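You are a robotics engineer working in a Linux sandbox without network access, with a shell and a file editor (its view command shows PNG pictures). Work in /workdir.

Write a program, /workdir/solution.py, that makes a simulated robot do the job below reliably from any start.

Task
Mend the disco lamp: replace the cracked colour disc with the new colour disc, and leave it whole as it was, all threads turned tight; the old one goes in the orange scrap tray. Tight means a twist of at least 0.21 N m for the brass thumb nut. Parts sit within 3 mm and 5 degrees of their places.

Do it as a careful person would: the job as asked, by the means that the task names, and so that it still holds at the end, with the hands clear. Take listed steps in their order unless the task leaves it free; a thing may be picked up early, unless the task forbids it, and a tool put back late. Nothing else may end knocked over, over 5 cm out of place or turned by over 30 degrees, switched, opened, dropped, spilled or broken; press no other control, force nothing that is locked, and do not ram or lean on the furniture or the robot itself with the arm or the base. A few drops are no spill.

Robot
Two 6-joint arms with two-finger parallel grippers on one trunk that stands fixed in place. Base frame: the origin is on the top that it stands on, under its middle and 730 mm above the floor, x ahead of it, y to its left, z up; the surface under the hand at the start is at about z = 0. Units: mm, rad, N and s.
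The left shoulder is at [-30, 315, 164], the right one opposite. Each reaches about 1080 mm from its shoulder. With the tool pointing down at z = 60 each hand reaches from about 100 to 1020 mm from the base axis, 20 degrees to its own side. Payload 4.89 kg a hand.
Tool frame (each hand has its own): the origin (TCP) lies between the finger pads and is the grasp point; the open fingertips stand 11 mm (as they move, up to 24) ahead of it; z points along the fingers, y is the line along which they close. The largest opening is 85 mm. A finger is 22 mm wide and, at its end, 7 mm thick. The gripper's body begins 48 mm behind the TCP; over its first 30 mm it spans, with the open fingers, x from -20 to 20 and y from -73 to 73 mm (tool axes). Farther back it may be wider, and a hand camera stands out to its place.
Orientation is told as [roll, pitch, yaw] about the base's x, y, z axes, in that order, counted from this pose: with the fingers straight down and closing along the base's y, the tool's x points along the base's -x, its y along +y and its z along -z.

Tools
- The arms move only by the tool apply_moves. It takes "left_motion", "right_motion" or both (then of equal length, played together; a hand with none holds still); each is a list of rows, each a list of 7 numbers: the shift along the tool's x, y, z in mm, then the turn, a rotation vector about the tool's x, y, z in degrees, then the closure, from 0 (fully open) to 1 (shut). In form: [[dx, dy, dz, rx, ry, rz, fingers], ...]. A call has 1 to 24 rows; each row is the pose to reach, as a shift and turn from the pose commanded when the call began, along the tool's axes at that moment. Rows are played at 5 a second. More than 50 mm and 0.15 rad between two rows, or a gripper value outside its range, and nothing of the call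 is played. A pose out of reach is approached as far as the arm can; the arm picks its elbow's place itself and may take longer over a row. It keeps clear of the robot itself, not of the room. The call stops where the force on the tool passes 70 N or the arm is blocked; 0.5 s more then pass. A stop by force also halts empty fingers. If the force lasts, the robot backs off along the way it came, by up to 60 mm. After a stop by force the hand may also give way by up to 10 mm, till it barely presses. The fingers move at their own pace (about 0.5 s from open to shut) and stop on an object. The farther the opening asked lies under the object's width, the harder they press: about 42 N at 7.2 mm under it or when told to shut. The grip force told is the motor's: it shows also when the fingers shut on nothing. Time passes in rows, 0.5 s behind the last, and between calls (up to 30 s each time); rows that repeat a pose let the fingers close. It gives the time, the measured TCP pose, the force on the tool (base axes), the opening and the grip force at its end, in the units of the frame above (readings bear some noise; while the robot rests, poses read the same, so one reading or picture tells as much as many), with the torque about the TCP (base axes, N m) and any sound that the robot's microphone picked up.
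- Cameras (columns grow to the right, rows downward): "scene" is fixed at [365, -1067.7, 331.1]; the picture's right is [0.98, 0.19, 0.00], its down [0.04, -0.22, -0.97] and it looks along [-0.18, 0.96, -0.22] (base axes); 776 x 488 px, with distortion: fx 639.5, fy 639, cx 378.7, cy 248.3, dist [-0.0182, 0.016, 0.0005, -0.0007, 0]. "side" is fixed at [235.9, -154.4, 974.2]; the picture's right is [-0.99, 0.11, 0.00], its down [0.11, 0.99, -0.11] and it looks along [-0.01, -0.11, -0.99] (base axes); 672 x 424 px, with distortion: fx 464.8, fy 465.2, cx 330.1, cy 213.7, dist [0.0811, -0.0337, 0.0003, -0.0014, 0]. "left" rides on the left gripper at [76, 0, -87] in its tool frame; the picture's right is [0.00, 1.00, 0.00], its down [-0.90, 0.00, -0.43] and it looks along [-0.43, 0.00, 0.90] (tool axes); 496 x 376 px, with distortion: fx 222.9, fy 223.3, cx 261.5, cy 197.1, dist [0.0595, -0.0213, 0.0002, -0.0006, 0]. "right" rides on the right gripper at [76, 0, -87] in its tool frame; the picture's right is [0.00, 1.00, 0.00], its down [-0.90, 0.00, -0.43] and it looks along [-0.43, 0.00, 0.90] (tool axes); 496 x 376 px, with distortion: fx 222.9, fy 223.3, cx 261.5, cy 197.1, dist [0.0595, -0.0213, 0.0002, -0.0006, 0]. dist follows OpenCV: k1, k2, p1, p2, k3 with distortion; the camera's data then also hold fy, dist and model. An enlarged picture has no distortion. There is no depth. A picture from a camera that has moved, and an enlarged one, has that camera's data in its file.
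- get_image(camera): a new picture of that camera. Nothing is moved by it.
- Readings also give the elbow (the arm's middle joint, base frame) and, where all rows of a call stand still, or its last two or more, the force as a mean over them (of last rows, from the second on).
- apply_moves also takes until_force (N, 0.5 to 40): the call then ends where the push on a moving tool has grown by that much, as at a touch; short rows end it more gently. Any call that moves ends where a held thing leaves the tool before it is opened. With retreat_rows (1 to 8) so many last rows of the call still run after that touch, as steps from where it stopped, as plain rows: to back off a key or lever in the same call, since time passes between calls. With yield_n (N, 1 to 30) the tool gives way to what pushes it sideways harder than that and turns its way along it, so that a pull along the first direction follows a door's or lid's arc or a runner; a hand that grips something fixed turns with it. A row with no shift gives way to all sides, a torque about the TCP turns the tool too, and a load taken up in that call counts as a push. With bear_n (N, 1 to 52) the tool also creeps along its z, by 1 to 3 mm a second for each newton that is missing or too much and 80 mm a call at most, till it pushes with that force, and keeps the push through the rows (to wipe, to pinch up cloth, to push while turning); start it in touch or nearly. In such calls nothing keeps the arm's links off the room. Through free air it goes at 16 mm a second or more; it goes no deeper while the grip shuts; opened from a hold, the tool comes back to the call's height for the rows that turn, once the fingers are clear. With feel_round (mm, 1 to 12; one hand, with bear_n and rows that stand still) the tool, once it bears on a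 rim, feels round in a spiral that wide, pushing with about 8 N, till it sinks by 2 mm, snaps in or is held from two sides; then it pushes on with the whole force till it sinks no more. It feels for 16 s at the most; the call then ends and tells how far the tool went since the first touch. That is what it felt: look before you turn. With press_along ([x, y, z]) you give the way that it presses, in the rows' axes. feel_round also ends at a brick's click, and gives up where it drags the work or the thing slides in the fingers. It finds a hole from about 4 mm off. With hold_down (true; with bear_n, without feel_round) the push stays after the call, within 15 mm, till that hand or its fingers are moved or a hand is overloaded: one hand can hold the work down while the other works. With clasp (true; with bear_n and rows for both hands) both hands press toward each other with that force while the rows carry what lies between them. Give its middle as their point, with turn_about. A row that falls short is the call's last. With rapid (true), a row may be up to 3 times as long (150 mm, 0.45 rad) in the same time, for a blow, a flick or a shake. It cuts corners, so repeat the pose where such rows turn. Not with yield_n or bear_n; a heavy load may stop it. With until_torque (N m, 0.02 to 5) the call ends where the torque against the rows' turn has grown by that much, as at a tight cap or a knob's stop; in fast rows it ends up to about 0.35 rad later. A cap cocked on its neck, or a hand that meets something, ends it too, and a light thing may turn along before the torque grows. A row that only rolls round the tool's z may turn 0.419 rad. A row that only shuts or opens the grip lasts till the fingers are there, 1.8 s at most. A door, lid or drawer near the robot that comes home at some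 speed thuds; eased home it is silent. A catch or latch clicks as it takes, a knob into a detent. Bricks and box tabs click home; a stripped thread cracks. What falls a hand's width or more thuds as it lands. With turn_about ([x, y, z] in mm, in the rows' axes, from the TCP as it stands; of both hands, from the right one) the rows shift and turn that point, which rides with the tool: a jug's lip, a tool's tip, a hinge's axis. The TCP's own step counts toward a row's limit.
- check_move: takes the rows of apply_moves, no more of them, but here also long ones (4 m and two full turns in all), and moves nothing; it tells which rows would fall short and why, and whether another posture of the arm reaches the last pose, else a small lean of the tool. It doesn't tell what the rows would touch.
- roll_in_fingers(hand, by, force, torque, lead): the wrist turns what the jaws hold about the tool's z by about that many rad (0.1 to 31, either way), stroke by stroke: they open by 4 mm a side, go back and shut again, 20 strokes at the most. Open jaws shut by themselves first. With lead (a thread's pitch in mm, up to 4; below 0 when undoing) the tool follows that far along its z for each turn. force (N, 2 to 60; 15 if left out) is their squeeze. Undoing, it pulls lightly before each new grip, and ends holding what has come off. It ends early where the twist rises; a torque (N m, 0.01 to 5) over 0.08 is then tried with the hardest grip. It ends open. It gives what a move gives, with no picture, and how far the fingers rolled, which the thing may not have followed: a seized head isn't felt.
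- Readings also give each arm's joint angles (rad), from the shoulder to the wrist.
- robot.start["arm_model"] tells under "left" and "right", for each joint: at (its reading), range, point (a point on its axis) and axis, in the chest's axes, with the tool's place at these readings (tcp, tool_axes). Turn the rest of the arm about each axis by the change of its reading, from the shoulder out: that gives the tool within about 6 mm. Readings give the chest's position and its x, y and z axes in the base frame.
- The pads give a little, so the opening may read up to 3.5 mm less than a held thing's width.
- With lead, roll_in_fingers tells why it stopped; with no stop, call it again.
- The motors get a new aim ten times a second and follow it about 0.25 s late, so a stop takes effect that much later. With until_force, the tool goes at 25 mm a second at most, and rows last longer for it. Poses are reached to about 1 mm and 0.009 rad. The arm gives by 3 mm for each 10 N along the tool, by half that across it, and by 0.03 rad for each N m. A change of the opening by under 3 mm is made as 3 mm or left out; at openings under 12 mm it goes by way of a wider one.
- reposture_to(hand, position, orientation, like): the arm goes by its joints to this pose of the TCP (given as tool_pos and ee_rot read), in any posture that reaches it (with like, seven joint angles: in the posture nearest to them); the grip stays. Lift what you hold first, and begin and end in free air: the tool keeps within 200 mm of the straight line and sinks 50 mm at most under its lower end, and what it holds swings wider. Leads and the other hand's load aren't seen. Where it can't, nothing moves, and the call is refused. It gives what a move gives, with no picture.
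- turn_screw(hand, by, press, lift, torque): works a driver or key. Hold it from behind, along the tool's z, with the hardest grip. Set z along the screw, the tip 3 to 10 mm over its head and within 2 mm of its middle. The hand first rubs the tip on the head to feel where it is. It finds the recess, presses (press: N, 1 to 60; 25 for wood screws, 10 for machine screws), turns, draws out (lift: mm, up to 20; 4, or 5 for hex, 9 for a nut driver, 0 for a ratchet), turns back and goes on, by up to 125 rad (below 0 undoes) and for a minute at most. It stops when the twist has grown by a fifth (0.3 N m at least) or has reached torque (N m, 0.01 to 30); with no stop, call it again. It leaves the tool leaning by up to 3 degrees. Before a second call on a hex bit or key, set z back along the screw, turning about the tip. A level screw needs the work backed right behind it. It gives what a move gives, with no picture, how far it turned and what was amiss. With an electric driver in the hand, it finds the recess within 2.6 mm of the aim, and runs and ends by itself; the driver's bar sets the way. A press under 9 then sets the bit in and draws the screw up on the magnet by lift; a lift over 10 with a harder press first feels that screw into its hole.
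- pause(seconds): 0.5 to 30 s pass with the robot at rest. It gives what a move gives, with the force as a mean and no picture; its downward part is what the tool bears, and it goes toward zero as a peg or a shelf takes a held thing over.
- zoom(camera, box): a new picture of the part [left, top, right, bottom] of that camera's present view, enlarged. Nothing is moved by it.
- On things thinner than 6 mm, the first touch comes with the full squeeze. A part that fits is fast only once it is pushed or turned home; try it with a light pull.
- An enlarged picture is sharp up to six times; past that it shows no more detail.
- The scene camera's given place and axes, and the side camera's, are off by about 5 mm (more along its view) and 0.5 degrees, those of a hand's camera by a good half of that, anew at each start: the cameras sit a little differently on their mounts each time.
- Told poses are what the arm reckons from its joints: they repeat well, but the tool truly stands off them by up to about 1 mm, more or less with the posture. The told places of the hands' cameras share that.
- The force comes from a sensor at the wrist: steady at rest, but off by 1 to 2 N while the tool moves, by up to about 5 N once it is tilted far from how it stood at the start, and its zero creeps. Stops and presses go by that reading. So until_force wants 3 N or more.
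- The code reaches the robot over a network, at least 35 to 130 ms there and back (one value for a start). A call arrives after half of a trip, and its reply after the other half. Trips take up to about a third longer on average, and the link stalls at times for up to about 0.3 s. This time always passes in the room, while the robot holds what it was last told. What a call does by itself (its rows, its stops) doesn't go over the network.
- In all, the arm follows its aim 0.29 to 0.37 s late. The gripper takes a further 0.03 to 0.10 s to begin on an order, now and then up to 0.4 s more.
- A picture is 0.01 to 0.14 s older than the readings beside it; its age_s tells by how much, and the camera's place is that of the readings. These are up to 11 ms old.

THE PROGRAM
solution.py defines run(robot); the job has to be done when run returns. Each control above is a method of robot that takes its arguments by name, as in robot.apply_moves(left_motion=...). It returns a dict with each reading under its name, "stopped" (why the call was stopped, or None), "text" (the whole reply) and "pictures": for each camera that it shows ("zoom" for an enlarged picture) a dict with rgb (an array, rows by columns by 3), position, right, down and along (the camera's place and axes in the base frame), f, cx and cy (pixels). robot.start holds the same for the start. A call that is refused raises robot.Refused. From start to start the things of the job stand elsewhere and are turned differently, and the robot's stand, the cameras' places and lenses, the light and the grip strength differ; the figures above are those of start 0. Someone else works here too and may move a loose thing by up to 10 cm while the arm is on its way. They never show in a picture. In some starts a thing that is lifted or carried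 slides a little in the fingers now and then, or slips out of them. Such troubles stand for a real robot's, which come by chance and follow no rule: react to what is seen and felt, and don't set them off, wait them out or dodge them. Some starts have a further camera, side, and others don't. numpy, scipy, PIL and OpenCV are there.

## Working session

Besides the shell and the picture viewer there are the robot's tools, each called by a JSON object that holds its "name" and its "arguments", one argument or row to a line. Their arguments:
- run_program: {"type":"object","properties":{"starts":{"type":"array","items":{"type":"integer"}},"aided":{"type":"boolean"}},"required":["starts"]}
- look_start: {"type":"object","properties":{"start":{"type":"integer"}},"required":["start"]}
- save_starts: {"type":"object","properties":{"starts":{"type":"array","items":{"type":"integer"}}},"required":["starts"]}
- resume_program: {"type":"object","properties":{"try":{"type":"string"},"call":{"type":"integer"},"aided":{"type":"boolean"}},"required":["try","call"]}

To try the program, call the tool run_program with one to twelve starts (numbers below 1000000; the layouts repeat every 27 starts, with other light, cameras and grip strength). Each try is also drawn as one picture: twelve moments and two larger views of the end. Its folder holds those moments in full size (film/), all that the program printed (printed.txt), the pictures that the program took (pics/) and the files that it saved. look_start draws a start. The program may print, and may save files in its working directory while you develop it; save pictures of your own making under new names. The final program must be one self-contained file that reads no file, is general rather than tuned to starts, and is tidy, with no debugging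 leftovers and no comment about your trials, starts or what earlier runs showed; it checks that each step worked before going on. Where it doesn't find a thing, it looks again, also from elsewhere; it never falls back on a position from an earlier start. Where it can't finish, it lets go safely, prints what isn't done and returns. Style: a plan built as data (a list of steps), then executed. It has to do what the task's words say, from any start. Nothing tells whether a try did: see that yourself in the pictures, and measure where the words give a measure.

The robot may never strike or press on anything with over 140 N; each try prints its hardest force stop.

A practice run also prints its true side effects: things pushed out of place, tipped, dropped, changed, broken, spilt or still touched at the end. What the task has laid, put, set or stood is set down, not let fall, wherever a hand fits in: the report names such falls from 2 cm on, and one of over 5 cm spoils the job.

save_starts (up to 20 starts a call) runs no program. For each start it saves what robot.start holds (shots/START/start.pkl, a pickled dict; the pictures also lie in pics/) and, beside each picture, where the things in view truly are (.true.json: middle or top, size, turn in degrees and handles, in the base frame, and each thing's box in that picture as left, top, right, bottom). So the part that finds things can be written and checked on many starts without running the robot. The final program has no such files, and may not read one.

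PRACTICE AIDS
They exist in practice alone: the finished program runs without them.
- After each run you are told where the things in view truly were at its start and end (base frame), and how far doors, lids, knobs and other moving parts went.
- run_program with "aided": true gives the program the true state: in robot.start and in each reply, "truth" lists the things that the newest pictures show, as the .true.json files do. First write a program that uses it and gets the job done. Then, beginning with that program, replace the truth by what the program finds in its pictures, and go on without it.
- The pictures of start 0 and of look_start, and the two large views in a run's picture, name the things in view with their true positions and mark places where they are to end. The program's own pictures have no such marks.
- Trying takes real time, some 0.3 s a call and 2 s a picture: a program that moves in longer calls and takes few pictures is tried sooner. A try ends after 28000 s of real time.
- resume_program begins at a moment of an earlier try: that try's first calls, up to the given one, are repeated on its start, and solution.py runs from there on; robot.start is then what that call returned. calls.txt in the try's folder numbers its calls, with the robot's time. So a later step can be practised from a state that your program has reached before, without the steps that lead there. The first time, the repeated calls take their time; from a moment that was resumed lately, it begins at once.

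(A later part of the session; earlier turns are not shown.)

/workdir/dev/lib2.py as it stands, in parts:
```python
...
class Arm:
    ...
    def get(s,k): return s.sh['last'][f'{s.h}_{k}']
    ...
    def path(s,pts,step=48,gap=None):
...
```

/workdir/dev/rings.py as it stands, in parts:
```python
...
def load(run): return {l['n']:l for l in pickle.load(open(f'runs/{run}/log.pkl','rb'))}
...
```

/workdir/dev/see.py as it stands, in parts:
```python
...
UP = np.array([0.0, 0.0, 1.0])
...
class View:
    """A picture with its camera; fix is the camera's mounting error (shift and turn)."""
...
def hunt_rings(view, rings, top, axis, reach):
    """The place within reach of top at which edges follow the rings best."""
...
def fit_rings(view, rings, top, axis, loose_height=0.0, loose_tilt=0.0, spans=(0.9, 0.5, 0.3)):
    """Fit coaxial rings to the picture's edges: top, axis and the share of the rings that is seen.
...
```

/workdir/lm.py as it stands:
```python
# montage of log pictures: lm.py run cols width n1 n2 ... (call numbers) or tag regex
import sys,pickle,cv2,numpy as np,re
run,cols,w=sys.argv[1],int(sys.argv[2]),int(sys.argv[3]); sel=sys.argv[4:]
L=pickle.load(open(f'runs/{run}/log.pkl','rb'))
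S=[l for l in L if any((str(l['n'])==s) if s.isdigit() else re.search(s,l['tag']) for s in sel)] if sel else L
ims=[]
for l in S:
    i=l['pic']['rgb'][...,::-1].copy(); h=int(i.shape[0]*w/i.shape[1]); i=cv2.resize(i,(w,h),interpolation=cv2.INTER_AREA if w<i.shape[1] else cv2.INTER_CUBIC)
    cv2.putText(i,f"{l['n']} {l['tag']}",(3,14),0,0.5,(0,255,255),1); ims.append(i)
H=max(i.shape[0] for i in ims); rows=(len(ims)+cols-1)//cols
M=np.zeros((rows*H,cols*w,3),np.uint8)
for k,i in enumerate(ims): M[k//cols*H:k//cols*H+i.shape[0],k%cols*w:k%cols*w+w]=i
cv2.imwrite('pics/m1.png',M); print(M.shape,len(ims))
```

View /workdir/start0/pics/000_scene.png

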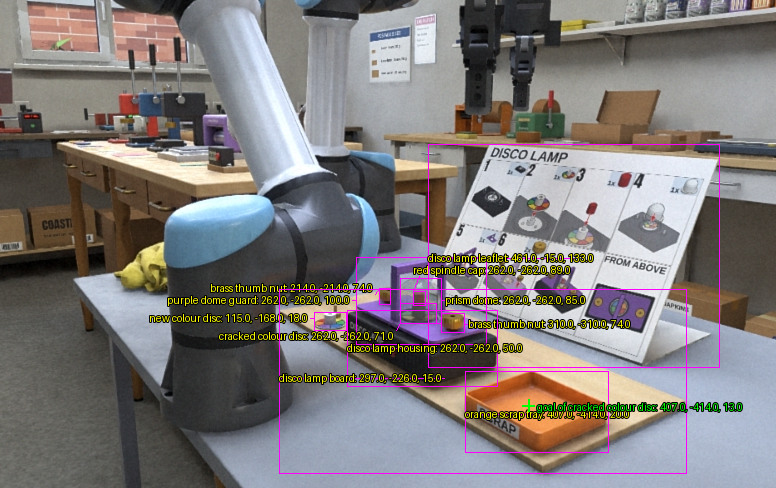

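View /workdir/start0/pics/000_side.png

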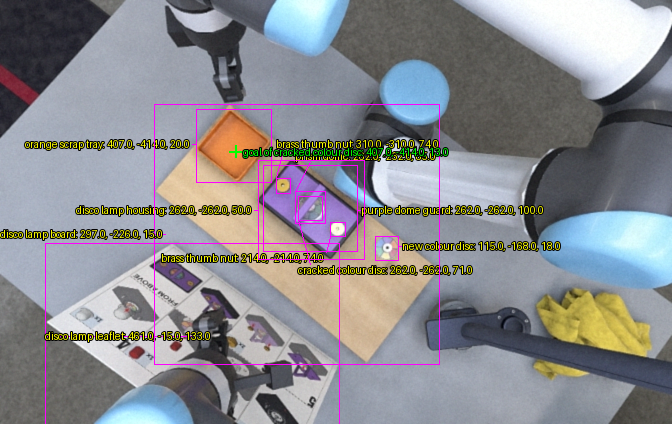

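```bash
cd /workdir && python3 - <<'E'
import pickle
for run in ('011_start1','011_start12','011_start14','011_start7','012_start1','013_start7'):
    L=pickle.load(open(f'runs/{run}/log.pkl','rb')); print(run,[(l['n'],l['tag'],'z' if 'fy' not in l['pic'] else 'F') for l in L])
E
python3 - <<'E'
import pickle,cv2,numpy as np
ims=[]
for run in ('011_start1','011_start12','011_start14','011_start7'):
    L=pickle.load(open(f'/workdir/runs/{run}/log.pkl','rb')); ims.append(cv2.resize(L[0]['pic']['rgb'][...,::-1],None,fx=1.5,fy=1.5))
cv2.imwrite('/workdir/pics/m1.png',np.vstack([np.hstack(ims[:2]),np.hstack(ims[2:])]))
E
```

```text
011_start1 [(3, 'survey', 'F'), (5, 'nut', 'z'), (6, 'nut', 'z'), (8, 'nut', 'z'), (9, 'nut', 'z'), (11, 'nut', 'z'), (12, 'nut', 'z'), (14, 'nut', 'z'), (35, 'nut held', 'z'), (38, 'nut held', 'z'), (41, 'nut held', 'z'), (45, 'nut held', 'z'), (49, 'nut released', 'F'), (52, 'nut parked', 'z'), (54, 'nut', 'z'), (75, 'nut held', 'z'), (78, 'nut held', 'z'), (81, 'nut held', 'z'), (85, 'nut held', 'z'), (89, 'nut released', 'F'), (92, 'nut parked', 'z'), (94, 'guard on', 'F'), (95, 'stud', 'z'), (96, 'stud', 'z'), (99, 'guard held', 'F'), (101, 'guard held', 'F'), (104, 'guard held', 'F'), (108, 'guard released', 'F'), (111, 'guard parked', 'F'), (113, 'dome on', 'F'), (114, 'dome on', 'z'), (116, 'stud', 'z'), (117, 'stud', 'z'), (119, 'dome on', 'z'), (121, 'dome held', 'z'), (124, 'dome held', 'F'), (125, 'dome held', 'z'), (130, 'dome released', 'F'), (133, 'dome parked', 'F'), (134, 'dome parked', 'z'), (136, 'cap on', 'F'), (137, 'cap on', 'z'), (138, 'cap on', 'z'), (142, 'cap held', 'z'), (150, 'cap held', 'z'), (155, 'cap released', 'F'), (158, 'cap parked', 'F'), (159, 'cap parked', 'z'), (161, 'old on', 'F'), (162, 'old on', 'z'), (165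, 'old held', 'z'), (168, 'old held', 'F'), (169, 'old held', 'z'), (174, 'cracked released', 'F'), (177, 'old in tray', 'F'), (179, 'bare', 'F'), (180, 'bare', 'z'), (181, 'bare', 'z'), (182, 'stud', 'z'), (183, 'stud', 'z'), (187, 'bare', 'F'), (188, 'bare', 'z'), (190, 'new', 'F'), (192, 'new', 'z'), (196, 'new held', 'z'), (198, 'new held', 'F'), (199, 'new held', 'z'), (204, 'new on', 'z'), (209, 'cap held', 'z'), (223, 'cap on', 'z'), (228, 'dome held', 'z'), (233, 'dome on', 'z'), (238, 'guard held', 'F'), (240, 'guard held', 'F'), (244, 'guard on', 'F'), (245, 'stud', 'z'), (246, 'stud', 'z'), (248, 'nut parked', 'z'), (252, 'nut held', 'z'), (258, 'nut on', 'z'), (261, 'nut on', 'z'), (264, 'nut on', 'z'), (267, 'nut on', 'z'), (270, 'nut on', 'z'), (273, 'nut on', 'z'), (281, 'nut on', 'z'), (285, 'nut on', 'z'), (287, 'nut on', 'z'), (289, 'nut on', 'z'), (291, 'nut on', 'z'), (293, 'nut on', 'z'), (295, 'nut on', 'z'), (297, 'nut on', 'z'), (299, 'nut on', 'z'), (301, 'nut on', 'z'), (303, 'nut on', 'z'), (305, 'nut on', 'z'), (307, 'nut on', 'z'), (309, 'nut on', 'z'), (311, 'nut on', 'z'), (314, 'end', 'F')]
011_start12 [(3, 'survey', 'F'), (5, 'nut', 'z'), (6, 'nut', 'z'), (8, 'nut', 'z'), (9, 'nut', 'z'), (11, 'nut', 'z'), (12, 'nut', 'z'), (14, 'nut', 'z'), (35, 'nut held', 'z'), (38, 'nut held', 'z'), (41, 'nut held', 'z'), (45, 'nut held', 'z'), (49, 'nut released', 'F'), (52, 'nut parked', 'z'), (54, 'nut', 'z'), (75, 'nut held', 'z'), (78, 'nut held', 'z'), (81, 'nut held', 'z'), (85, 'nut held', 'z'), (89, 'nut released', 'F'), (92, 'nut parked', 'z'), (94, 'guard on', 'F'), (95, 'stud', 'z'), (96, 'stud', 'z'), (99, 'guard held', 'F'), (101, 'guard held', 'F'), (104, 'guard held', 'F'), (108, 'guard released', 'F'), (111, 'guard parked', 'F'), (113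, 'dome on', 'F'), (114, 'dome on', 'z'), (116, 'stud', 'z'), (117, 'stud', 'z'), (119, 'dome on', 'z'), (121, 'dome held', 'z'), (124, 'dome held', 'F'), (125, 'dome held', 'z'), (130, 'dome released', 'F'), (133, 'dome parked', 'F'), (134, 'dome parked', 'z'), (136, 'cap on', 'F'), (137, 'cap on', 'z'), (138, 'cap on', 'z'), (142, 'cap held', 'z'), (150, 'cap held', 'z'), (155, 'cap released', 'F'), (158, 'cap parked', 'F'), (159, 'cap parked', 'z'), (161, 'old on', 'F'), (162, 'old on', 'z'), (165, 'old held', 'z'), (168, 'old held', 'F'), (169, 'old held', 'z'), (174, 'cracked released', 'F'), (177, 'old in tray', 'F'), (179, 'bare', 'F'), (180, 'bare', 'z'), (181, 'bare', 'z'), (182, 'stud', 'z'), (183, 'stud', 'z'), (187, 'bare', 'F'), (188, 'bare', 'z'), (190, 'new', 'F'), (192, 'new', 'z'), (196, 'new held', 'z'), (198, 'new held', 'F'), (199, 'new held', 'z'), (204, 'new on', 'z'), (209, 'cap held', 'z'), (227, 'cap on', 'z'), (232, 'dome held', 'z'), (237, 'dome on', 'z'), (242, 'guard held', 'F'), (244, 'guard held', 'F'), (248, 'guard on', 'F'), (249, 'stud', 'z'), (250, 'stud', 'z'), (252, 'nut parked', 'z'), (256, 'nut held', 'z'), (262, 'nut on', 'z'), (265, 'nut on', 'z'), (268, 'nut on', 'z'), (271, 'nut on', 'z'), (274, 'nut on', 'z'), (277, 'nut on', 'z'), (285, 'nut on', 'z'), (289, 'nut on', 'z'), (291, 'nut on', 'z'), (293, 'nut on', 'z'), (295, 'nut on', 'z'), (297, 'nut on', 'z'), (299, 'nut on', 'z'), (301, 'nut on', 'z'), (303, 'nut on', 'z'), (305, 'nut on', 'z'), (307, 'nut on', 'z'), (309, 'nut on', 'z'), (311, 'nut on', 'z'), (313, 'nut on', 'z'), (315, 'nut on', 'z'), (318, 'end', 'F')]
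011_start14 [(3, 'survey', 'F'), (5, 'nut', 'z'), (6, 'nut', 'z'), (8, 'nut', 'z'), (9, 'nut', 'z'), (11, 'nut', 'z'), (12, 'nut', 'z'), (14, 'nut', 'z'), (35, 'nut held', 'z'), (38, 'nut held', 'z'), (41, 'nut held', 'z'), (45, 'nut held', 'z'), (49, 'nut released', 'F'), (52, 'nut parked', 'z'), (54, 'nut', 'z'), (75, 'nut held', 'z'), (78, 'nut held', 'z'), (81, 'nut held', 'z'), (85, 'nut held', 'z'), (89, 'nut released', 'F'), (92, 'nut parked', 'z'), (94, 'guard on', 'F'), (95, 'stud', 'z'), (96, 'stud', 'z'), (99, 'guard held', 'F'), (101, 'guard held', 'F'), (104, 'guard held', 'F'), (108, 'guard released', 'F'), (111, 'guard parked', 'F'), (113, 'dome on', 'F'), (114, 'dome on', 'z'), (116, 'stud', 'z'), (117, 'stud', 'z'), (119, 'dome on', 'z'), (121, 'dome held', 'z'), (124, 'dome held', 'F'), (125, 'dome held', 'z'), (130, 'dome released', 'F'), (133, 'dome parked', 'F'), (134, 'dome parked', 'z'), (136, 'cap on', 'F'), (137, 'cap on', 'z'), (138, 'cap on', 'z'), (142, 'cap held', 'z'), (150, 'cap held', 'z'), (155, 'cap released', 'F'), (158, 'cap parked', 'F'), (159, 'cap parked', 'z'), (161, 'old on', 'F'), (162, 'old on', 'z'), (165, 'old held', 'z'), (168, 'old held', 'F'), (169, 'old held', 'z'), (174, 'cracked released', 'F'), (177, 'old in tray', 'F'), (179, 'bare', 'F'), (180, 'bare', 'z'), (181, 'bare', 'z'), (182, 'stud', 'z'), (183, 'stud', 'z'), (187, 'bare', 'F'), (188, 'bare', 'z'), (190, 'new', 'F'), (192, 'new', 'z'), (196, 'new held', 'z'), (198, 'new held', 'F'), (199, 'new held', 'z'), (204, 'new on', 'z'), (209, 'cap held', 'z'), (223, 'cap on', 'z'), (228, 'dome held', 'z'), (233, 'dome on', 'z'), (238, 'guard held', 'F'), (240, 'guard held', 'F'), (244, 'guard on', 'F'), (245, 'stud', 'z'), (246, 'stud', 'z'), (248, 'nut parked', 'z'),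 (252, 'nut held', 'z'), (258, 'nut on', 'z'), (261, 'nut on', 'z'), (264, 'nut on', 'z'), (267, 'nut on', 'z'), (270, 'nut on', 'z'), (273, 'nut on', 'z'), (281, 'nut on', 'z'), (285, 'nut on', 'z'), (287, 'nut on', 'z'), (289, 'nut on', 'z'), (291, 'nut on', 'z'), (293, 'nut on', 'z'), (295, 'nut on', 'z'), (297, 'nut on', 'z'), (299, 'nut on', 'z'), (301, 'nut on', 'z'), (303, 'nut on', 'z'), (305, 'nut on', 'z'), (307, 'nut on', 'z'), (309, 'nut on', 'z'), (311, 'nut on', 'z'), (314, 'end', 'F')]
011_start7 [(3, 'survey', 'F'), (5, 'nut', 'z'), (6, 'nut', 'z'), (8, 'nut', 'z'), (9, 'nut', 'z'), (11, 'nut', 'z'), (12, 'nut', 'z'), (14, 'nut', 'z'), (35, 'nut held', 'z'), (38, 'nut held', 'z'), (41, 'nut held', 'z'), (45, 'nut held', 'z'), (49, 'nut released', 'F'), (52, 'nut parked', 'z'), (54, 'nut', 'z'), (75, 'nut held', 'z'), (78, 'nut held', 'z'), (81, 'nut held', 'z'), (85, 'nut held', 'z'), (91, 'nut released', 'F'), (94, 'nut parked', 'z'), (96, 'guard on', 'F'), (97, 'stud', 'z'), (98, 'stud', 'z'), (101, 'guard held', 'F'), (103, 'guard held', 'F'), (106, 'guard held', 'F'), (110, 'guard released', 'F'), (113, 'guard parked', 'F'), (115, 'dome on', 'F'), (116, 'dome on', 'z'), (118, 'stud', 'z'), (119, 'stud', 'z'), (121, 'dome on', 'z'), (123, 'dome held', 'z'), (126, 'dome held', 'F'), (127, 'dome held', 'z'), (132, 'dome released', 'F'), (135, 'dome parked', 'F'), (136, 'dome parked', 'z'), (138, 'cap on', 'F'), (139, 'cap on', 'z'), (140, 'cap on', 'z'), (144, 'cap held', 'z'), (152, 'cap held', 'z'), (157, 'cap released', 'F'), (160, 'cap parked', 'F'), (161, 'cap parked', 'z'), (163, 'old on', 'F'), (164, 'old on', 'z'), (167, 'old held', 'z'), (170, 'old held', 'F'), (171, 'old held', 'z'), (176, 'cracked released', 'F'), (179, 'old in tray', 'F'), (181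, 'bare', 'F'), (182, 'bare', 'z'), (183, 'bare', 'z'), (184, 'stud', 'z'), (185, 'stud', 'z'), (189, 'bare', 'F'), (190, 'bare', 'z'), (192, 'new', 'F'), (194, 'new', 'z'), (198, 'new held', 'z'), (200, 'new held', 'F'), (201, 'new held', 'z'), (206, 'new on', 'z'), (211, 'cap held', 'z'), (225, 'cap on', 'z'), (230, 'dome held', 'z'), (235, 'dome on', 'z'), (240, 'guard held', 'F'), (242, 'guard held', 'F'), (246, 'guard on', 'F'), (247, 'stud', 'z'), (248, 'stud', 'z'), (250, 'nut parked', 'z'), (254, 'nut held', 'z'), (260, 'nut on', 'z'), (263, 'nut on', 'z'), (266, 'nut on', 'z'), (269, 'nut on', 'z'), (272, 'nut on', 'z'), (275, 'nut on', 'z'), (283, 'nut on', 'z'), (287, 'nut on', 'z'), (289, 'nut on', 'z'), (291, 'nut on', 'z'), (293, 'nut on', 'z'), (295, 'nut on', 'z'), (297, 'nut on', 'z'), (299, 'nut on', 'z'), (301, 'nut on', 'z'), (303, 'nut on', 'z'), (305, 'nut on', 'z'), (307, 'nut on', 'z'), (309, 'nut on', 'z'), (311, 'nut on', 'z'), (313, 'nut on', 'z'), (316, 'end', 'F')]
012_start1 [(8, 'nut parked', 'z'), (10, 'guard on', 'F'), (11, 'stud', 'z'), (12, 'stud', 'z'), (15, 'guard held', 'F'), (17, 'guard held', 'F'), (20, 'guard held', 'F'), (21, 'guard held', 'z'), (22, 'guard held', 'z'), (29, 'guard parked', 'F'), (31, 'dome on', 'F'), (32, 'dome on', 'z'), (34, 'stud', 'z'), (35, 'stud', 'z'), (37, 'dome on', 'z'), (39, 'dome held', 'z'), (42, 'dome held', 'F'), (43, 'dome held', 'z'), (50, 'dome parked', 'F'), (51, 'dome parked', 'z'), (53, 'cap on', 'F'), (54, 'cap on', 'z'), (55, 'cap on', 'z'), (59, 'cap held', 'z'), (67, 'cap held', 'z'), (74, 'cap parked', 'F'), (75, 'cap parked', 'z'), (77, 'old on', 'F'), (78, 'old on', 'z'), (81, 'old held', 'z'), (84, 'old held', 'F'), (85, 'old held', 'z'), (92, 'old in tray', 'F'), (94, 'bare', 'F'),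 (95, 'bare', 'z'), (96, 'bare', 'z'), (97, 'stud', 'z'), (98, 'stud', 'z'), (102, 'bare', 'F'), (103, 'bare', 'z'), (105, 'new', 'F'), (107, 'new', 'z'), (111, 'new held', 'z'), (113, 'new held', 'F'), (114, 'new held', 'z'), (119, 'new on', 'z'), (124, 'cap held', 'z'), (127, 'cap held', 'z'), (137, 'cap on', 'z'), (142, 'dome held', 'z'), (147, 'dome on', 'z'), (152, 'guard held', 'F'), (154, 'guard held', 'F'), (155, 'guard held', 'z'), (156, 'guard held', 'z'), (160, 'guard on', 'F'), (161, 'stud', 'z'), (162, 'stud', 'z'), (164, 'nut parked', 'z'), (168, 'nut held', 'z'), (172, 'nut on', 'z'), (175, 'nut on', 'z'), (178, 'nut on', 'z'), (181, 'nut on', 'z'), (184, 'nut on', 'z'), (187, 'nut on', 'z'), (190, 'nut on', 'z'), (193, 'nut on', 'z'), (197, 'nut on', 'z'), (199, 'nut on', 'z'), (201, 'nut on', 'z'), (203, 'nut on', 'z'), (205, 'nut on', 'z'), (207, 'nut on', 'z'), (209, 'nut on', 'z'), (211, 'nut on', 'z'), (213, 'nut on', 'z'), (215, 'nut on', 'z'), (217, 'nut on', 'z'), (219, 'nut on', 'z'), (221, 'nut on', 'z'), (223, 'nut on', 'z'), (226, 'end', 'F'), (228, 'nut parked', 'z'), (232, 'nut held', 'z'), (236, 'nut on', 'z'), (247, 'nut on', 'z'), (249, 'nut on', 'z'), (251, 'nut on', 'z'), (254, 'end', 'F')]
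013_start7 [(8, 'nut parked', 'z'), (10, 'guard on', 'F'), (11, 'stud', 'z'), (12, 'stud', 'z'), (15, 'guard held', 'F'), (17, 'guard held', 'F'), (20, 'guard held', 'F'), (21, 'guard held', 'z'), (22, 'guard held', 'z'), (29, 'guard parked', 'F'), (31, 'dome on', 'F'), (32, 'dome on', 'z'), (34, 'stud', 'z'), (35, 'stud', 'z'), (37, 'dome on', 'z'), (39, 'dome held', 'z'), (42, 'dome held', 'F'), (43, 'dome held', 'z'), (50, 'dome parked', 'F'), (51, 'dome parked', 'z'), (53, 'cap on', 'F'), (54, 'cap on', 'z'), (55, 'cap on', 'z'), (59, 'cap held', 'z'), (67, 'cap held', 'z'), (74, 'cap parked', 'F'), (75, 'cap parked', 'z'), (77, 'old on', 'F'), (78, 'old on', 'z'), (81, 'old held', 'z'), (84, 'old held', 'F'), (85, 'old held', 'z'), (92, 'old in tray', 'F'), (94, 'bare', 'F'), (95, 'bare', 'z'), (96, 'bare', 'z'), (97, 'stud', 'z'), (98, 'stud', 'z'), (102, 'bare', 'F'), (103, 'bare', 'z'), (105, 'new', 'F'), (107, 'new', 'z'), (111, 'new held', 'z'), (113, 'new held', 'F'), (114, 'new held', 'z'), (119, 'new on', 'z'), (124, 'cap held', 'z'), (127, 'cap held', 'z'), (137, 'cap on', 'z'), (142, 'dome held', 'z'), (147, 'dome on', 'z'), (152, 'guard held', 'F'), (154, 'guard held', 'F'), (155, 'guard held', 'z'), (156, 'guard held', 'z'), (160, 'guard on', 'F'), (161, 'stud', 'z'), (162, 'stud', 'z'), (164, 'nut parked', 'z'), (168, 'nut held', 'z'), (172, 'nut on', 'z'), (175, 'nut on', 'z'), (178, 'nut on', 'z'), (181, 'nut on', 'z'), (184, 'nut on', 'z'), (187, 'nut on', 'z'), (190, 'nut on', 'z'), (193, 'nut on', 'z'), (197, 'nut on', 'z'), (199, 'nut on', 'z'), (201, 'nut on', 'z'), (203, 'nut on', 'z'), (205, 'nut on', 'z'), (207, 'nut on', 'z'), (209, 'nut on', 'z'), (211, 'nut on', 'z'), (213, 'nut on', 'z'), (215, 'nut on', 'z'), (217, 'nut on', 'z'), (219, 'nut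 on', 'z'), (222, 'end', 'F'), (224, 'nut parked', 'z'), (228, 'nut held', 'z'), (232, 'nut on', 'z'), (243, 'nut on', 'z'), (245, 'nut on', 'z'), (247, 'nut on', 'z'), (250, 'end', 'F')]
```

View /workdir/pics/m1.png

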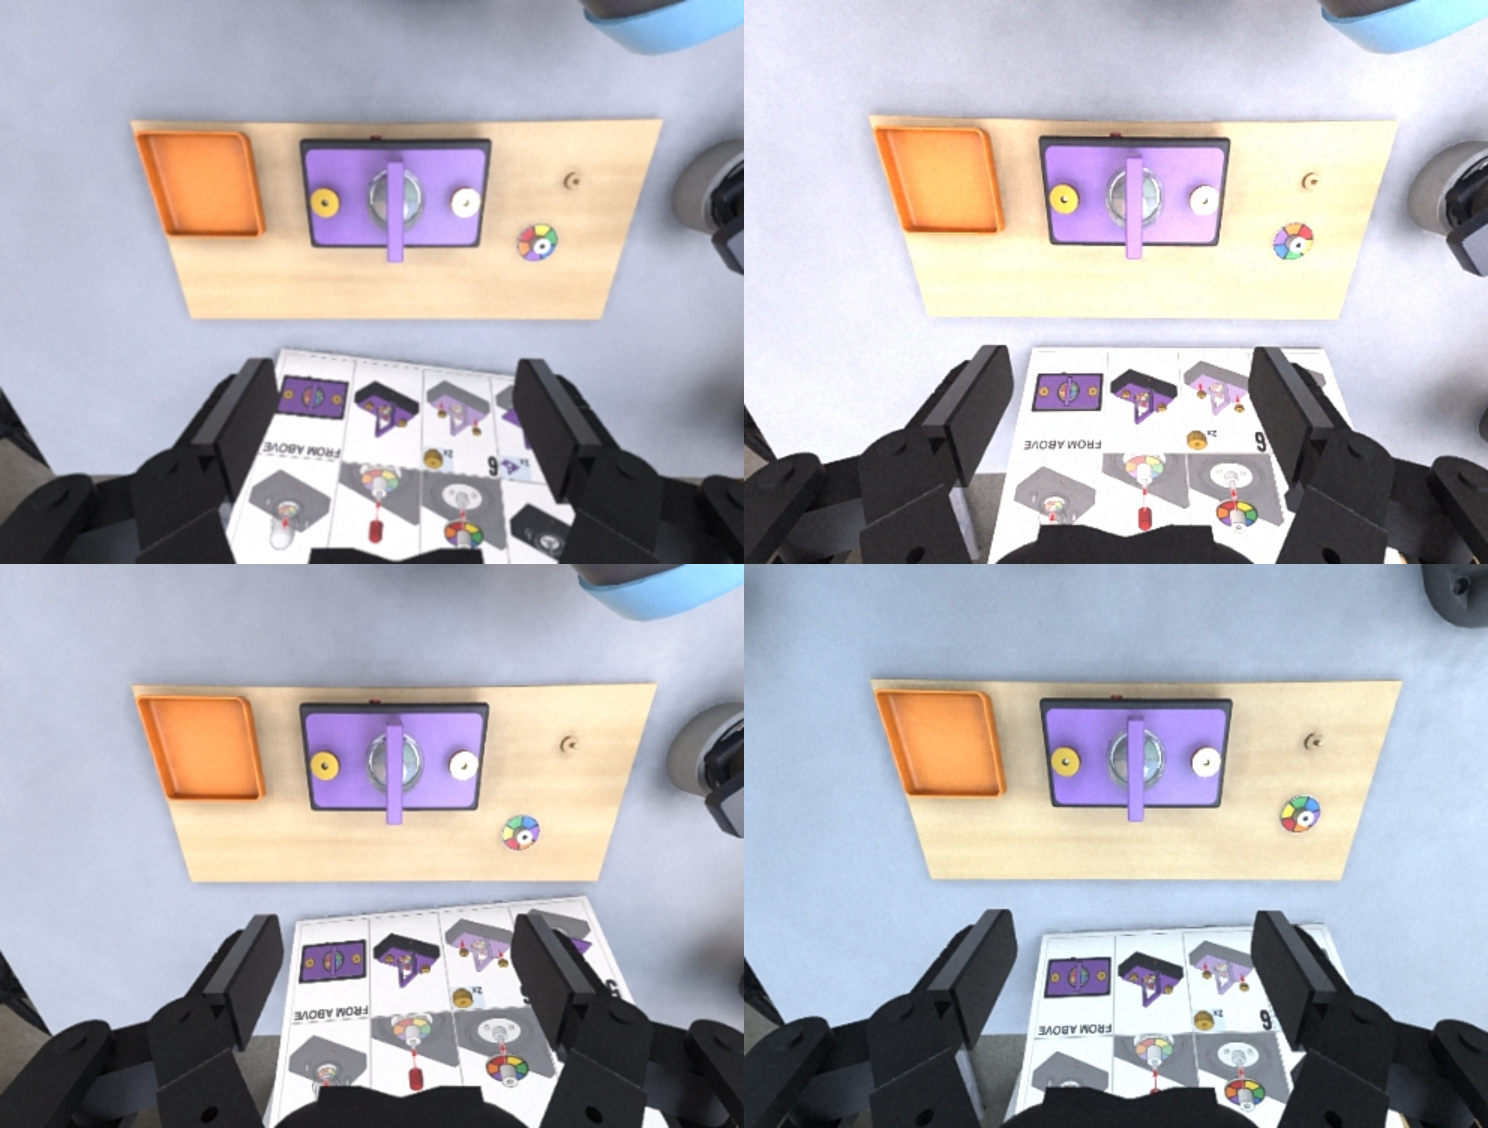

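```bash
cd /workdir && python3 - <<'E'
import pickle,json,numpy as np,glob
from scipy.spatial.transform import Rotation as R
for n in range(17):
    T={}
    for f in glob.glob(f'shots/{n}/pics/*.true.json'):
        for t in json.load(open(f))['things']: T[t['name']]=t
    g=T['purple dome guard']; c=np.array(g['centre']); a=g['yaw']; M=R.from_euler('z',a,degrees=True).as_matrix()
    loc=lambda k: ((np.array(T[k]['centre'])-c)@M)[:2].round() if k in T else None
    s=pickle.load(open(f'shots/{n}/start.pkl','rb'))
    print(n,c[:2],a,'disc',loc('new colour disc'),T['new colour disc']['tilt'],'tray',loc('orange scrap tray'),T['orange scrap tray']['yaw']-a,'board',loc('disco lamp board'),T['disco lamp board']['yaw']-a,'leaf',loc('disco lamp leaflet'),[k for k in T if not any(w in k for w in('disc','dome','cap','nut','scrap'))],np.round(s['left_tool_pos']),np.round(s['right_tool_pos']),np.round(s['pictures']['scene']['position']))
print([k for k in s]); print({k:(v if k!='rgb' else v.shape) for k,v in s['pictures']['left'].items()})
E
python3 - <<'E'
import pickle,cv2,numpy as np
ims=[]
for n in range(17):
    s=pickle.load(open(f'/workdir/shots/{n}/start.pkl','rb')); ims.append(cv2.resize(s['pictures']['scene']['rgb'][...,::-1],(388,244),interpolation=cv2.INTER_AREA))
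ims=ims[1:]
cv2.imwrite('/workdir/pics/m1.png',np.vstack([np.hstack(ims[i:i+4]) for i in range(0,16,4)]))
E
```

```text
0 [ 262. -262.] -45.0 disc [-170.  -37.] 0 tray [210.  -5.] 0.0 board [-1. 50.] 0.0 leaf [-34. 315.] [] [387. -35. 339.] [ 338. -447.  340.] [  365. -1068.   331.]
1 [ 262. -262.] -45.0 disc [-175.   62.] 0 tray [210.  -5.] 0.0 board [-1. 50.] 0.0 leaf [-30. 346.] [] [472. -44. 272.] [ 476. -578.  321.] [  387. -1112.   430.]
2 [ 262. -262.] -45.0 disc [-162.   12.] 0 tray [210.  -5.] 0.0 board [-1. 50.] 0.0 leaf [-51. 321.] [] [552. -97. 275.] [ 339. -447.  307.] [ 565. -950.  505.]
3 [ 262. -262.] -45.0 disc [-179.  -30.] 10 tray [210.  -5.] 0.0 board [-1. 50.] 0.0 leaf [-29. 333.] [] [384. -64. 320.] [ 432. -538.  325.] [  439. -1106.   368.]Traceback (most recent call last):
  File "<stdin>", line 10, in <module>
KeyError: 'orange scrap tray'
```

View /workdir/pics/m1.png

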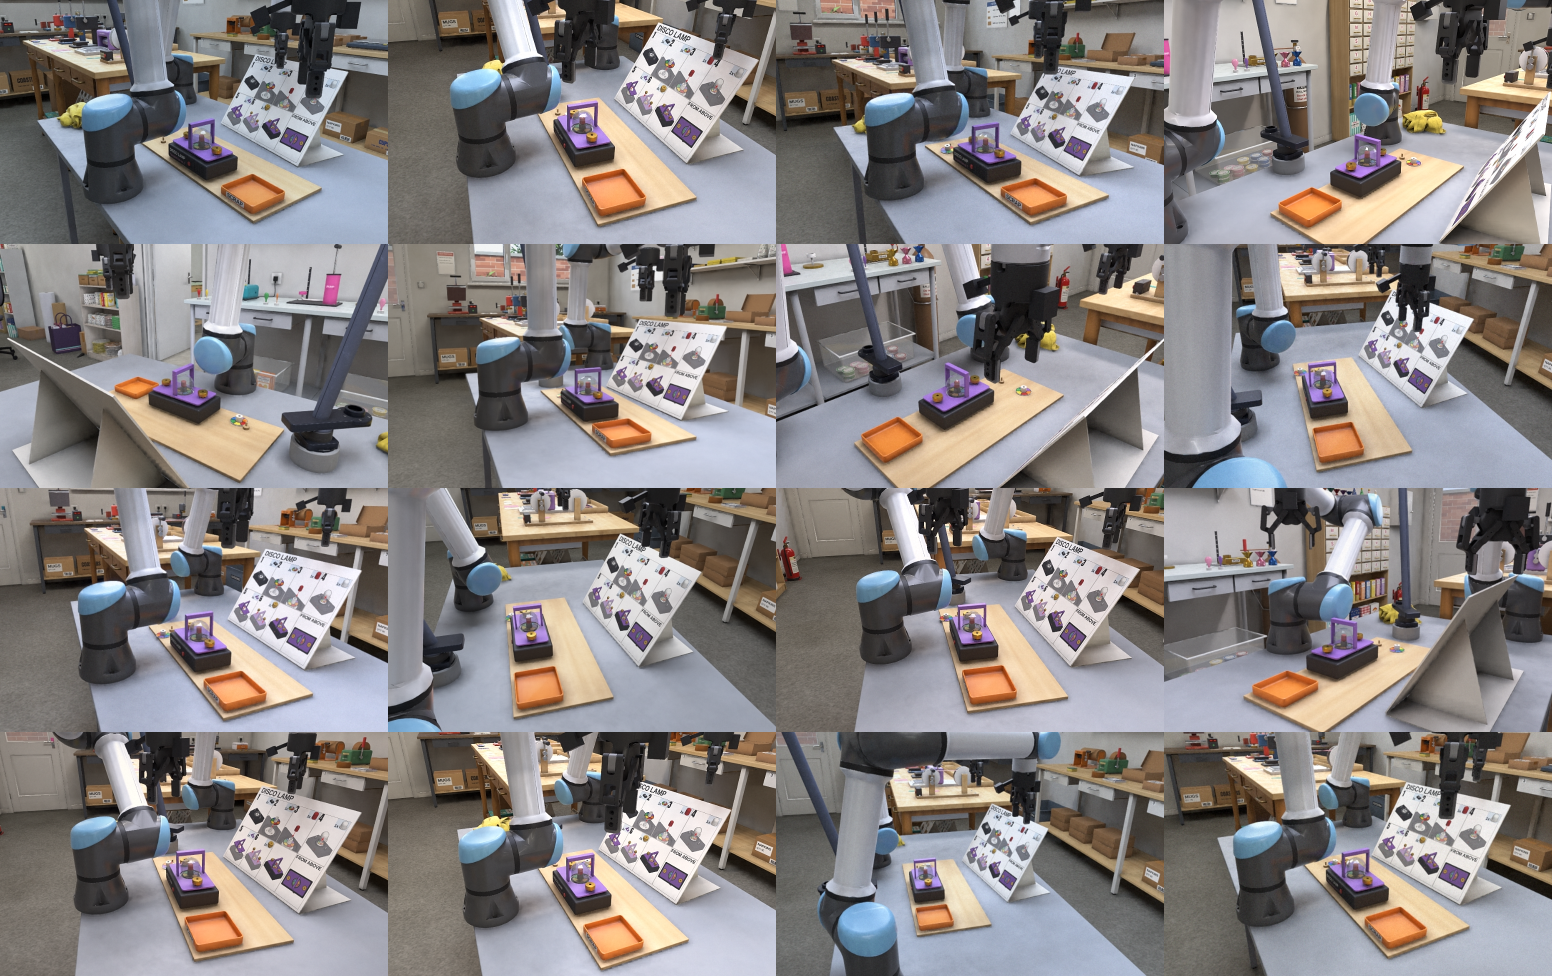

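```bash
cd /workdir && python3 - <<'E'
import pickle,json,numpy as np,glob
from scipy.spatial.transform import Rotation as R
for n in range(17):
    T={}
    for f in glob.glob(f'shots/{n}/pics/*.true.json'):
        for t in json.load(open(f))['things']: T[t['name']]=t
    g=T['purple dome guard']; c=np.array(g['centre']); a=g['yaw']; M=R.from_euler('z',a,degrees=True).as_matrix()
    loc=lambda k: ((np.array(T[k].get('centre',T[k].get('top')))-c)@M)[:2].round() if k in T else None
    s=pickle.load(open(f'shots/{n}/start.pkl','rb'))
    print(n,c[:2],a,'disc',loc('new colour disc'),T.get('new colour disc',{}).get('tilt'),'tray',loc('disco scrap'),'leaf',loc('disco lamp leaflet'),[k for k in T if not any(w in k for w in('disc','dome','cap','nut','scrap'))],np.round(s['left_tool_pos']),np.round(s['right_tool_pos']))
print([k for k in s]); print({k:(v if k!='rgb' else v.shape) for k,v in s['pictures']['left'].items()}); print(s['arm_model']['left'])
E
```

```text
0 [ 262. -262.] -45.0 disc [-170.  -37.] 0 tray [210.  -5.] leaf [-34. 315.] [] [387. -35. 339.] [ 338. -447.  340.]
1 [ 262. -262.] -45.0 disc [-175.   62.] 0 tray [210.  -5.] leaf [-30. 346.] [] [472. -44. 272.] [ 476. -578.  321.]
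2 [ 262. -262.] -45.0 disc [-162.   12.] 0 tray [210.  -5.] leaf [-51. 321.] [] [552. -97. 275.] [ 339. -447.  307.]
3 [ 262. -262.] -45.0 disc [-179.  -30.] 10 tray [210.  -5.] leaf [-29. 333.] [] [384. -64. 320.] [ 432. -538.  325.]
4 [250.  80.] -90.0 disc [-191.   39.] 0 tray [210.  -5.] leaf [-106.  343.] [] [605. 499. 276.] [557. -65. 356.]
5 [ 262. -262.] -45.0 disc [-169.  -29.] 0 tray [210.  -5.] leaf [-25. 328.] [] [387. -38. 368.] [ 487. -596.  345.]
6 [ 262. -262.] -45.0 disc [-168.  -19.] 0 tray [210.  -5.] leaf [-52. 301.] [] [384. -58. 347.] [ 537. -573.  322.]
7 [250.  80.] -90.0 disc [-204.   75.] 0 tray [210.  -5.] leaf [-74. 351.] [] [454. 466. 321.] [556. -77. 315.]
8 [250.  80.] -90.0 disc [-194.  -50.] 0 tray [210.  -5.] leaf [-110.  336.] [] [563. 515. 312.] [474.  -7. 273.]
9 [ 262. -262.] -45.0 disc [-175.  -50.] 0 tray [210.  -5.] leaf [-34. 328.] [] [561.   0. 324.] [ 414. -501.  374.]
10 [250.  80.] -90.0 disc [-161.  -49.] 0 tray [210.  -5.] leaf [-31. 351.] [] [437. 433. 358.] [558. -55. 326.]
11 [ 262. -262.] -45.0 disc [-190.  -53.] 0 tray [210.  -5.] leaf [-50. 326.] [] [560. -34. 310.] [ 273. -389.  335.]
12 [ 262. -262.] -45.0 disc [-196.   60.] 0 tray [210.  -5.] leaf [-65. 317.] [] [561. -17. 303.] [ 269. -392.  340.]
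13 [ 262. -262.] -45.0 disc [-180.  -28.] 11 tray [210.  -5.] leaf [-38. 317.] [] [474.  -8. 296.] [ 268. -392.  317.]
14 [ 262. -262.] -45.0 disc [-163.   97.] 0 tray [210.  -5.] leaf [-74. 312.] [] [561. -18. 332.] [ 442. -554.  374.]
15 [250.  80.] -90.0 disc [-206.   39.] 0 tray [210.  -5.] leaf [-67. 335.] [] [544. 423. 356.] [558. -63. 318.]
16 [ 262. -262.] -45.0 disc [-192.   21.] 10 tray [210.  -5.] leaf [-28. 303.] [] [561. -12. 324.] [ 496. -538.  350.]
['stopped', 'text', 't', 'left_tool_pos', 'left_ee_rot', 'left_contact_force', 'left_wrist_torque', 'left_width', 'left_grip_force', 'left_joint angles', 'left_elbow', 'right_tool_pos', 'right_ee_rot', 'right_contact_force', 'right_wrist_torque', 'right_width', 'right_grip_force', 'right_joint angles', 'right_elbow', 'chest position', 'chest axes', 'pictures', 'arm_model']
{'position': array([485.2, -11.3, 410.3]), 'right': array([3.e-04, 1.e+00, 5.e-04]), 'down': array([ 9.016e-01, -5.000e-04,  4.324e-01]), 'along': array([ 4.324e-01,  4.000e-04, -9.016e-01]), 'f': 222.9, 'cx': 261.5, 'cy': 197.1, 'fy': 223.3, 'dist': array([ 0.0595, -0.0213,  0.0002, -0.0006,  0.    ]), 'model': 'radial', 'age_s': 0.072, 'rgb': (376, 496, 3)}
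{'at': [0.50754, 0.37542, 0.0, 1.17862, 1.55456, 1.5708, 0.50807], 'range': [[-2.96706, 2.96706], [-1.65806, 1.95477], [0.0, 0.0], [0.03491, 2.86234], [-1.15192, 4.76475], [-2.96706, 2.96706], [-3.05433, 3.05433]], 'point': [[60.0, 420.0, 0.0], [-7.1, 299.4, 0.0], [-7.1, 299.4, 0.0], [192.8, 338.2, 395.4], [535.4, 147.7, 402.0], [473.6, 36.7, 402.0], [561.1, -11.9, 302.0]], 'axis': [[0.0, 0.0, -1.0], [0.486, 0.874, 0.0], [0.0, 0.0, 0.0], [0.486, 0.874, 0.0], [-0.486, -0.874, 0.0], [0.874, -0.486, 0.0004], [-0.0004, 0.0003, 1.0]], 'slides': [False, False, False, False, False, False, False], 'tcp': [561.1, -12.0, 160.0], 'tool_axes': [[-1.0, -0.0005, -0.0004], [-0.0005, 1.0, -0.0003], [0.0004, -0.0003, -1.0]]}
```

```bash
cd /workdir && python3 lm.py 013_start7 5 310 8 10 20 21 29 31 32 42 43 50 51 55 67 74 75 78 85 92 95 102 105 107 114 154 222
```

```text
(1175, 1550, 3) 25
```

View /workdir/pics/m1.png

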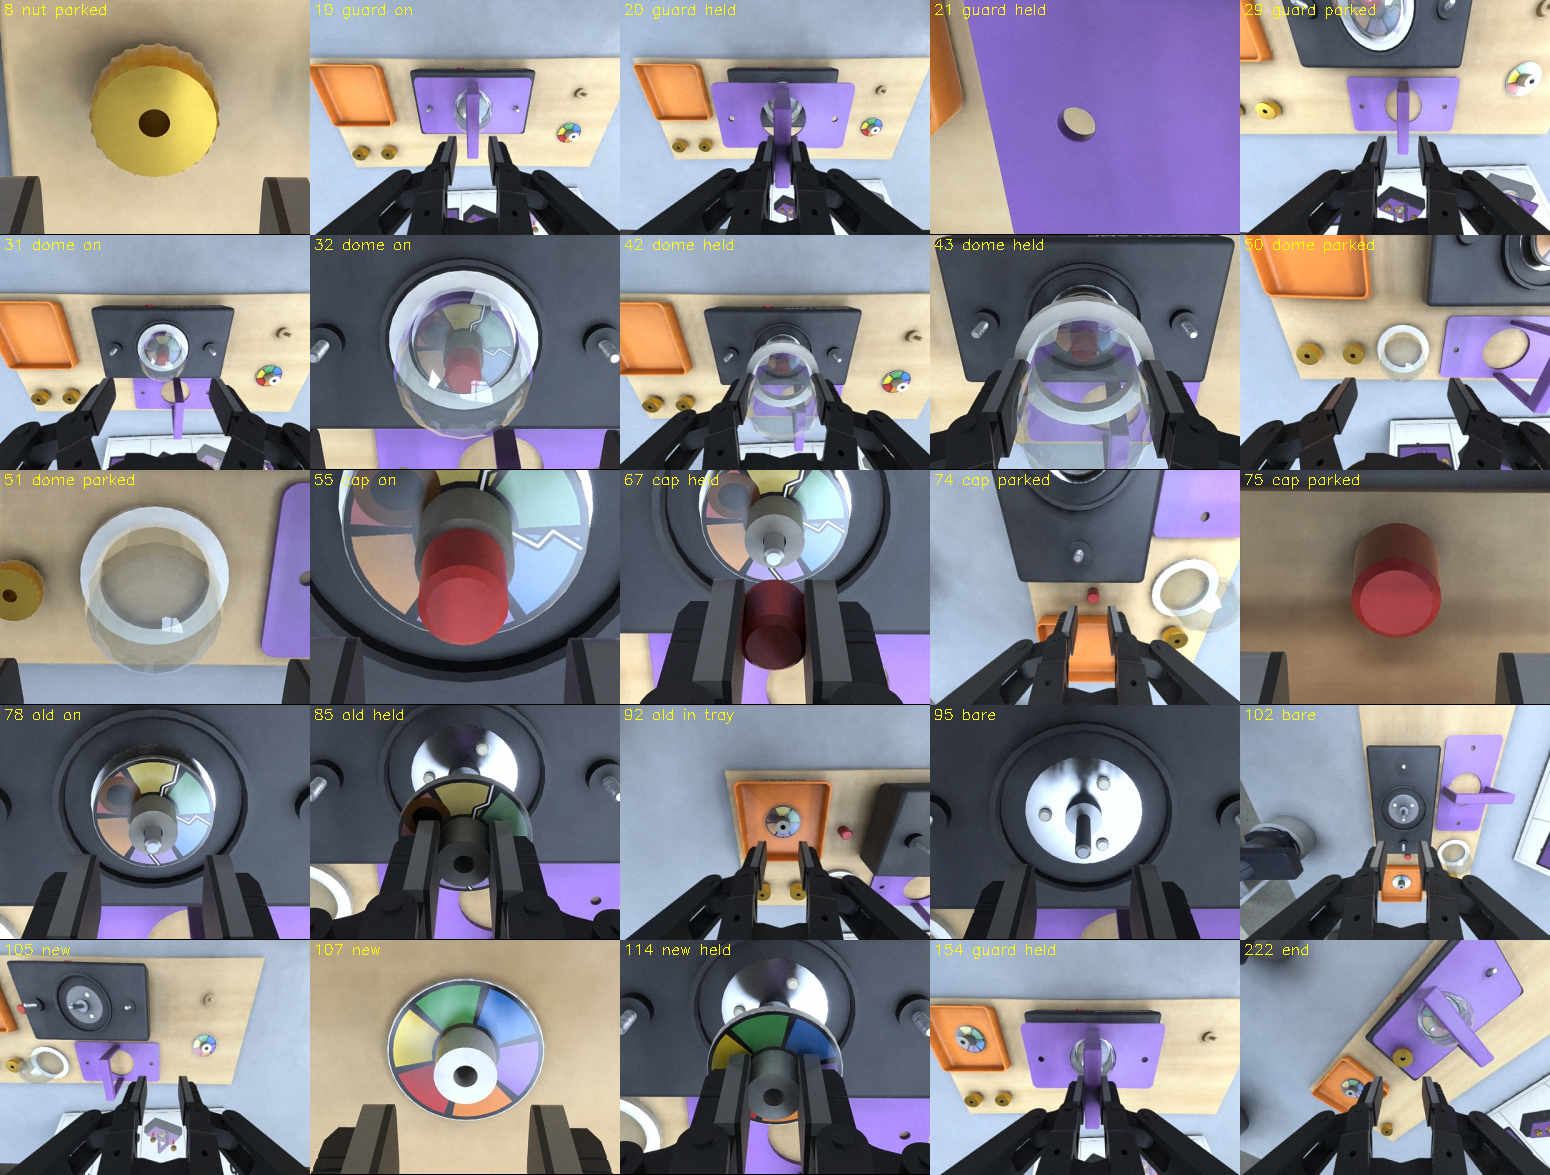

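```bash
cd /workdir && cat > dev/t5.py <<'E'
import sys,pickle; sys.path.insert(0,'dev')
from see import *
np.set_printoptions(precision=2,suppress=True,linewidth=200)
ALL=(0,360); NEAR=(-60,60); FAR=(120,240)
for run in ('011_start1','011_start12','011_start14','012_start1','013_start7'):
    L=pickle.load(open(f'runs/{run}/log.pkl','rb')); print(run)
    for l in L:
        if l['tag'].startswith('dome') and 'fy' not in l['pic']:
            t=[t for t in l['truth'] or [] if t['name']=='prism dome']
            if not t: continue
            t=t[0]; v=View(l['pic'],l['fix']); R=l['R']; p=np.array([*t['centre'][:2],t['foot_top_z'][0]+7.2])
            rings=[(36,0,ALL),(26.6,0,ALL)]
            h=hunt_rings(v,rings,p,UP,5); f=fit_rings(v,rings,h,UP,4,0,spans=(1.5,0.9,0.5,0.3)); g=fit_rings(v,rings,h,UP,4,5,spans=(1.5,0.9,0.5,0.3))
            print(l['n'],l['tag'],'tcp z',l['p'][2],'w',l['w'],'true',(p-l['p'])@R,'free h',(f[0]-l['p'])@R,round(f[2],2),'free tilt',(g[0]-l['p'])@R,np.degrees(g[1]@R)[:2],round(g[2],2))
E
python3 dev/t5.py
```

```text
011_start1
114 dome on tcp z 159.4 w 82.1 true [-83.96 -84.19 144.03] free h [-80.75 -82.02 145.21] 0.15 free tilt [-80.2  -81.16 143.53] [ 2.51 -3.42] 0.18
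119 dome on tcp z 86.3 w 82.1 true [-95.24 -80.22  69.75] free h [-98.31 -81.55  74.6 ] 0.19 free tilt [-95.25 -79.6   71.58] [-0.92  0.65] 0.22
121 dome held tcp z 86.3 w 50.0 true [-95.31 -80.29  69.75] free h [-92.47 -85.51  68.51] 0.23 free tilt [-91.91 -85.29  68.11] [ 1.26 -1.91] 0.28
125 dome held tcp z 141.6 w 50.0 true [-95.1  -79.93 125.4 ] free h [-96.45 -76.21 121.66] 0.2 free tilt [-100.45  -77.19  126.65] [3.38 4.52] 0.22
134 dome parked tcp z 193.0 w 80.3 true [ 12.83  14.05 177.14] free h [ 13.22  13.22 176.69] 0.3 free tilt [ 12.41  13.18 176.  ] [-7.44  1.29] 0.3
228 dome held tcp z 140.9 w 50.3 true [-136.87 -101.98  124.43] free h [-141.63 -107.89  127.57] 0.33 free tilt [-143.54 -109.1   129.37] [0.89 1.51] 0.31
233 dome on tcp z 155.9 w 82.5 true [-137.36 -101.91  139.9 ] free h [-137.84 -101.93  139.38] 0.11 free tilt [-136.75 -102.05  139.05] [-2.58  0.46] 0.12
011_start12
114 dome on tcp z 160.0 w 81.9 true [ 130.04 -388.95  169.54] free h [ 129.06 -388.52  169.54] 0.0 free tilt [ 129.06 -388.52  169.54] [-0.11 -0.  ] 0.0
119 dome on tcp z 86.7 w 81.9 true [ 128.73 -388.79   95.98] free h [ 132.27 -389.22   95.99] 0.0 free tilt [ 132.27 -389.22   95.99] [0.11 0.11] 0.0
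121 dome held tcp z 86.7 w 50.1 true [ 128.93 -388.59   96.5 ] free h [ 128.22 -388.45   96.5 ] 0.0 free tilt [ 128.22 -388.45   96.5 ] [0. 0.] 0.0
125 dome held tcp z 140.9 w 50.1 true [ 128.65 -388.74  150.7 ] free h [ 127.38 -384.07  150.7 ] 0.0 free tilt [ 127.38 -384.07  150.7 ] [0. 0.] 0.0/workdir/dev/see.py:111: RuntimeWarning: invalid value encountered in divide
  normal /= np.linalg.norm(normal, axis=1, keepdims=True)
Traceback (most recent call last):
  File "/workdir/dev/t5.py", line 13, in <module>
    h=hunt_rings(v,rings,p,UP,5); f=fit_rings(v,rings,h,UP,4,0,spans=(1.5,0.9,0.5,0.3)); g=fit_rings(v,rings,h,UP,4,5,spans=(1.5,0.9,0.5,0.3))
                                    ~~~~~~~~~^^^^^^^^^^^^^^^^^^^^^^^^^^^^^^^^^^^^^^^^^^
  File "/workdir/dev/see.py", line 124, in fit_rings
    x = least_squares(lambda x: np.r_[misses(x), x[2:] * near], x, loss="cauchy", f_scale=max(near, span / 4)).x
        ~~~~~~~~~~~~~^^^^^^^^^^^^^^^^^^^^^^^^^^^^^^^^^^^^^^^^^^^^^^^^^^^^^^^^^^^^^^^^^^^^^^^^^^^^^^^^^^^^^^^^^
ValueError: Residuals are not finite in the initial point.
```

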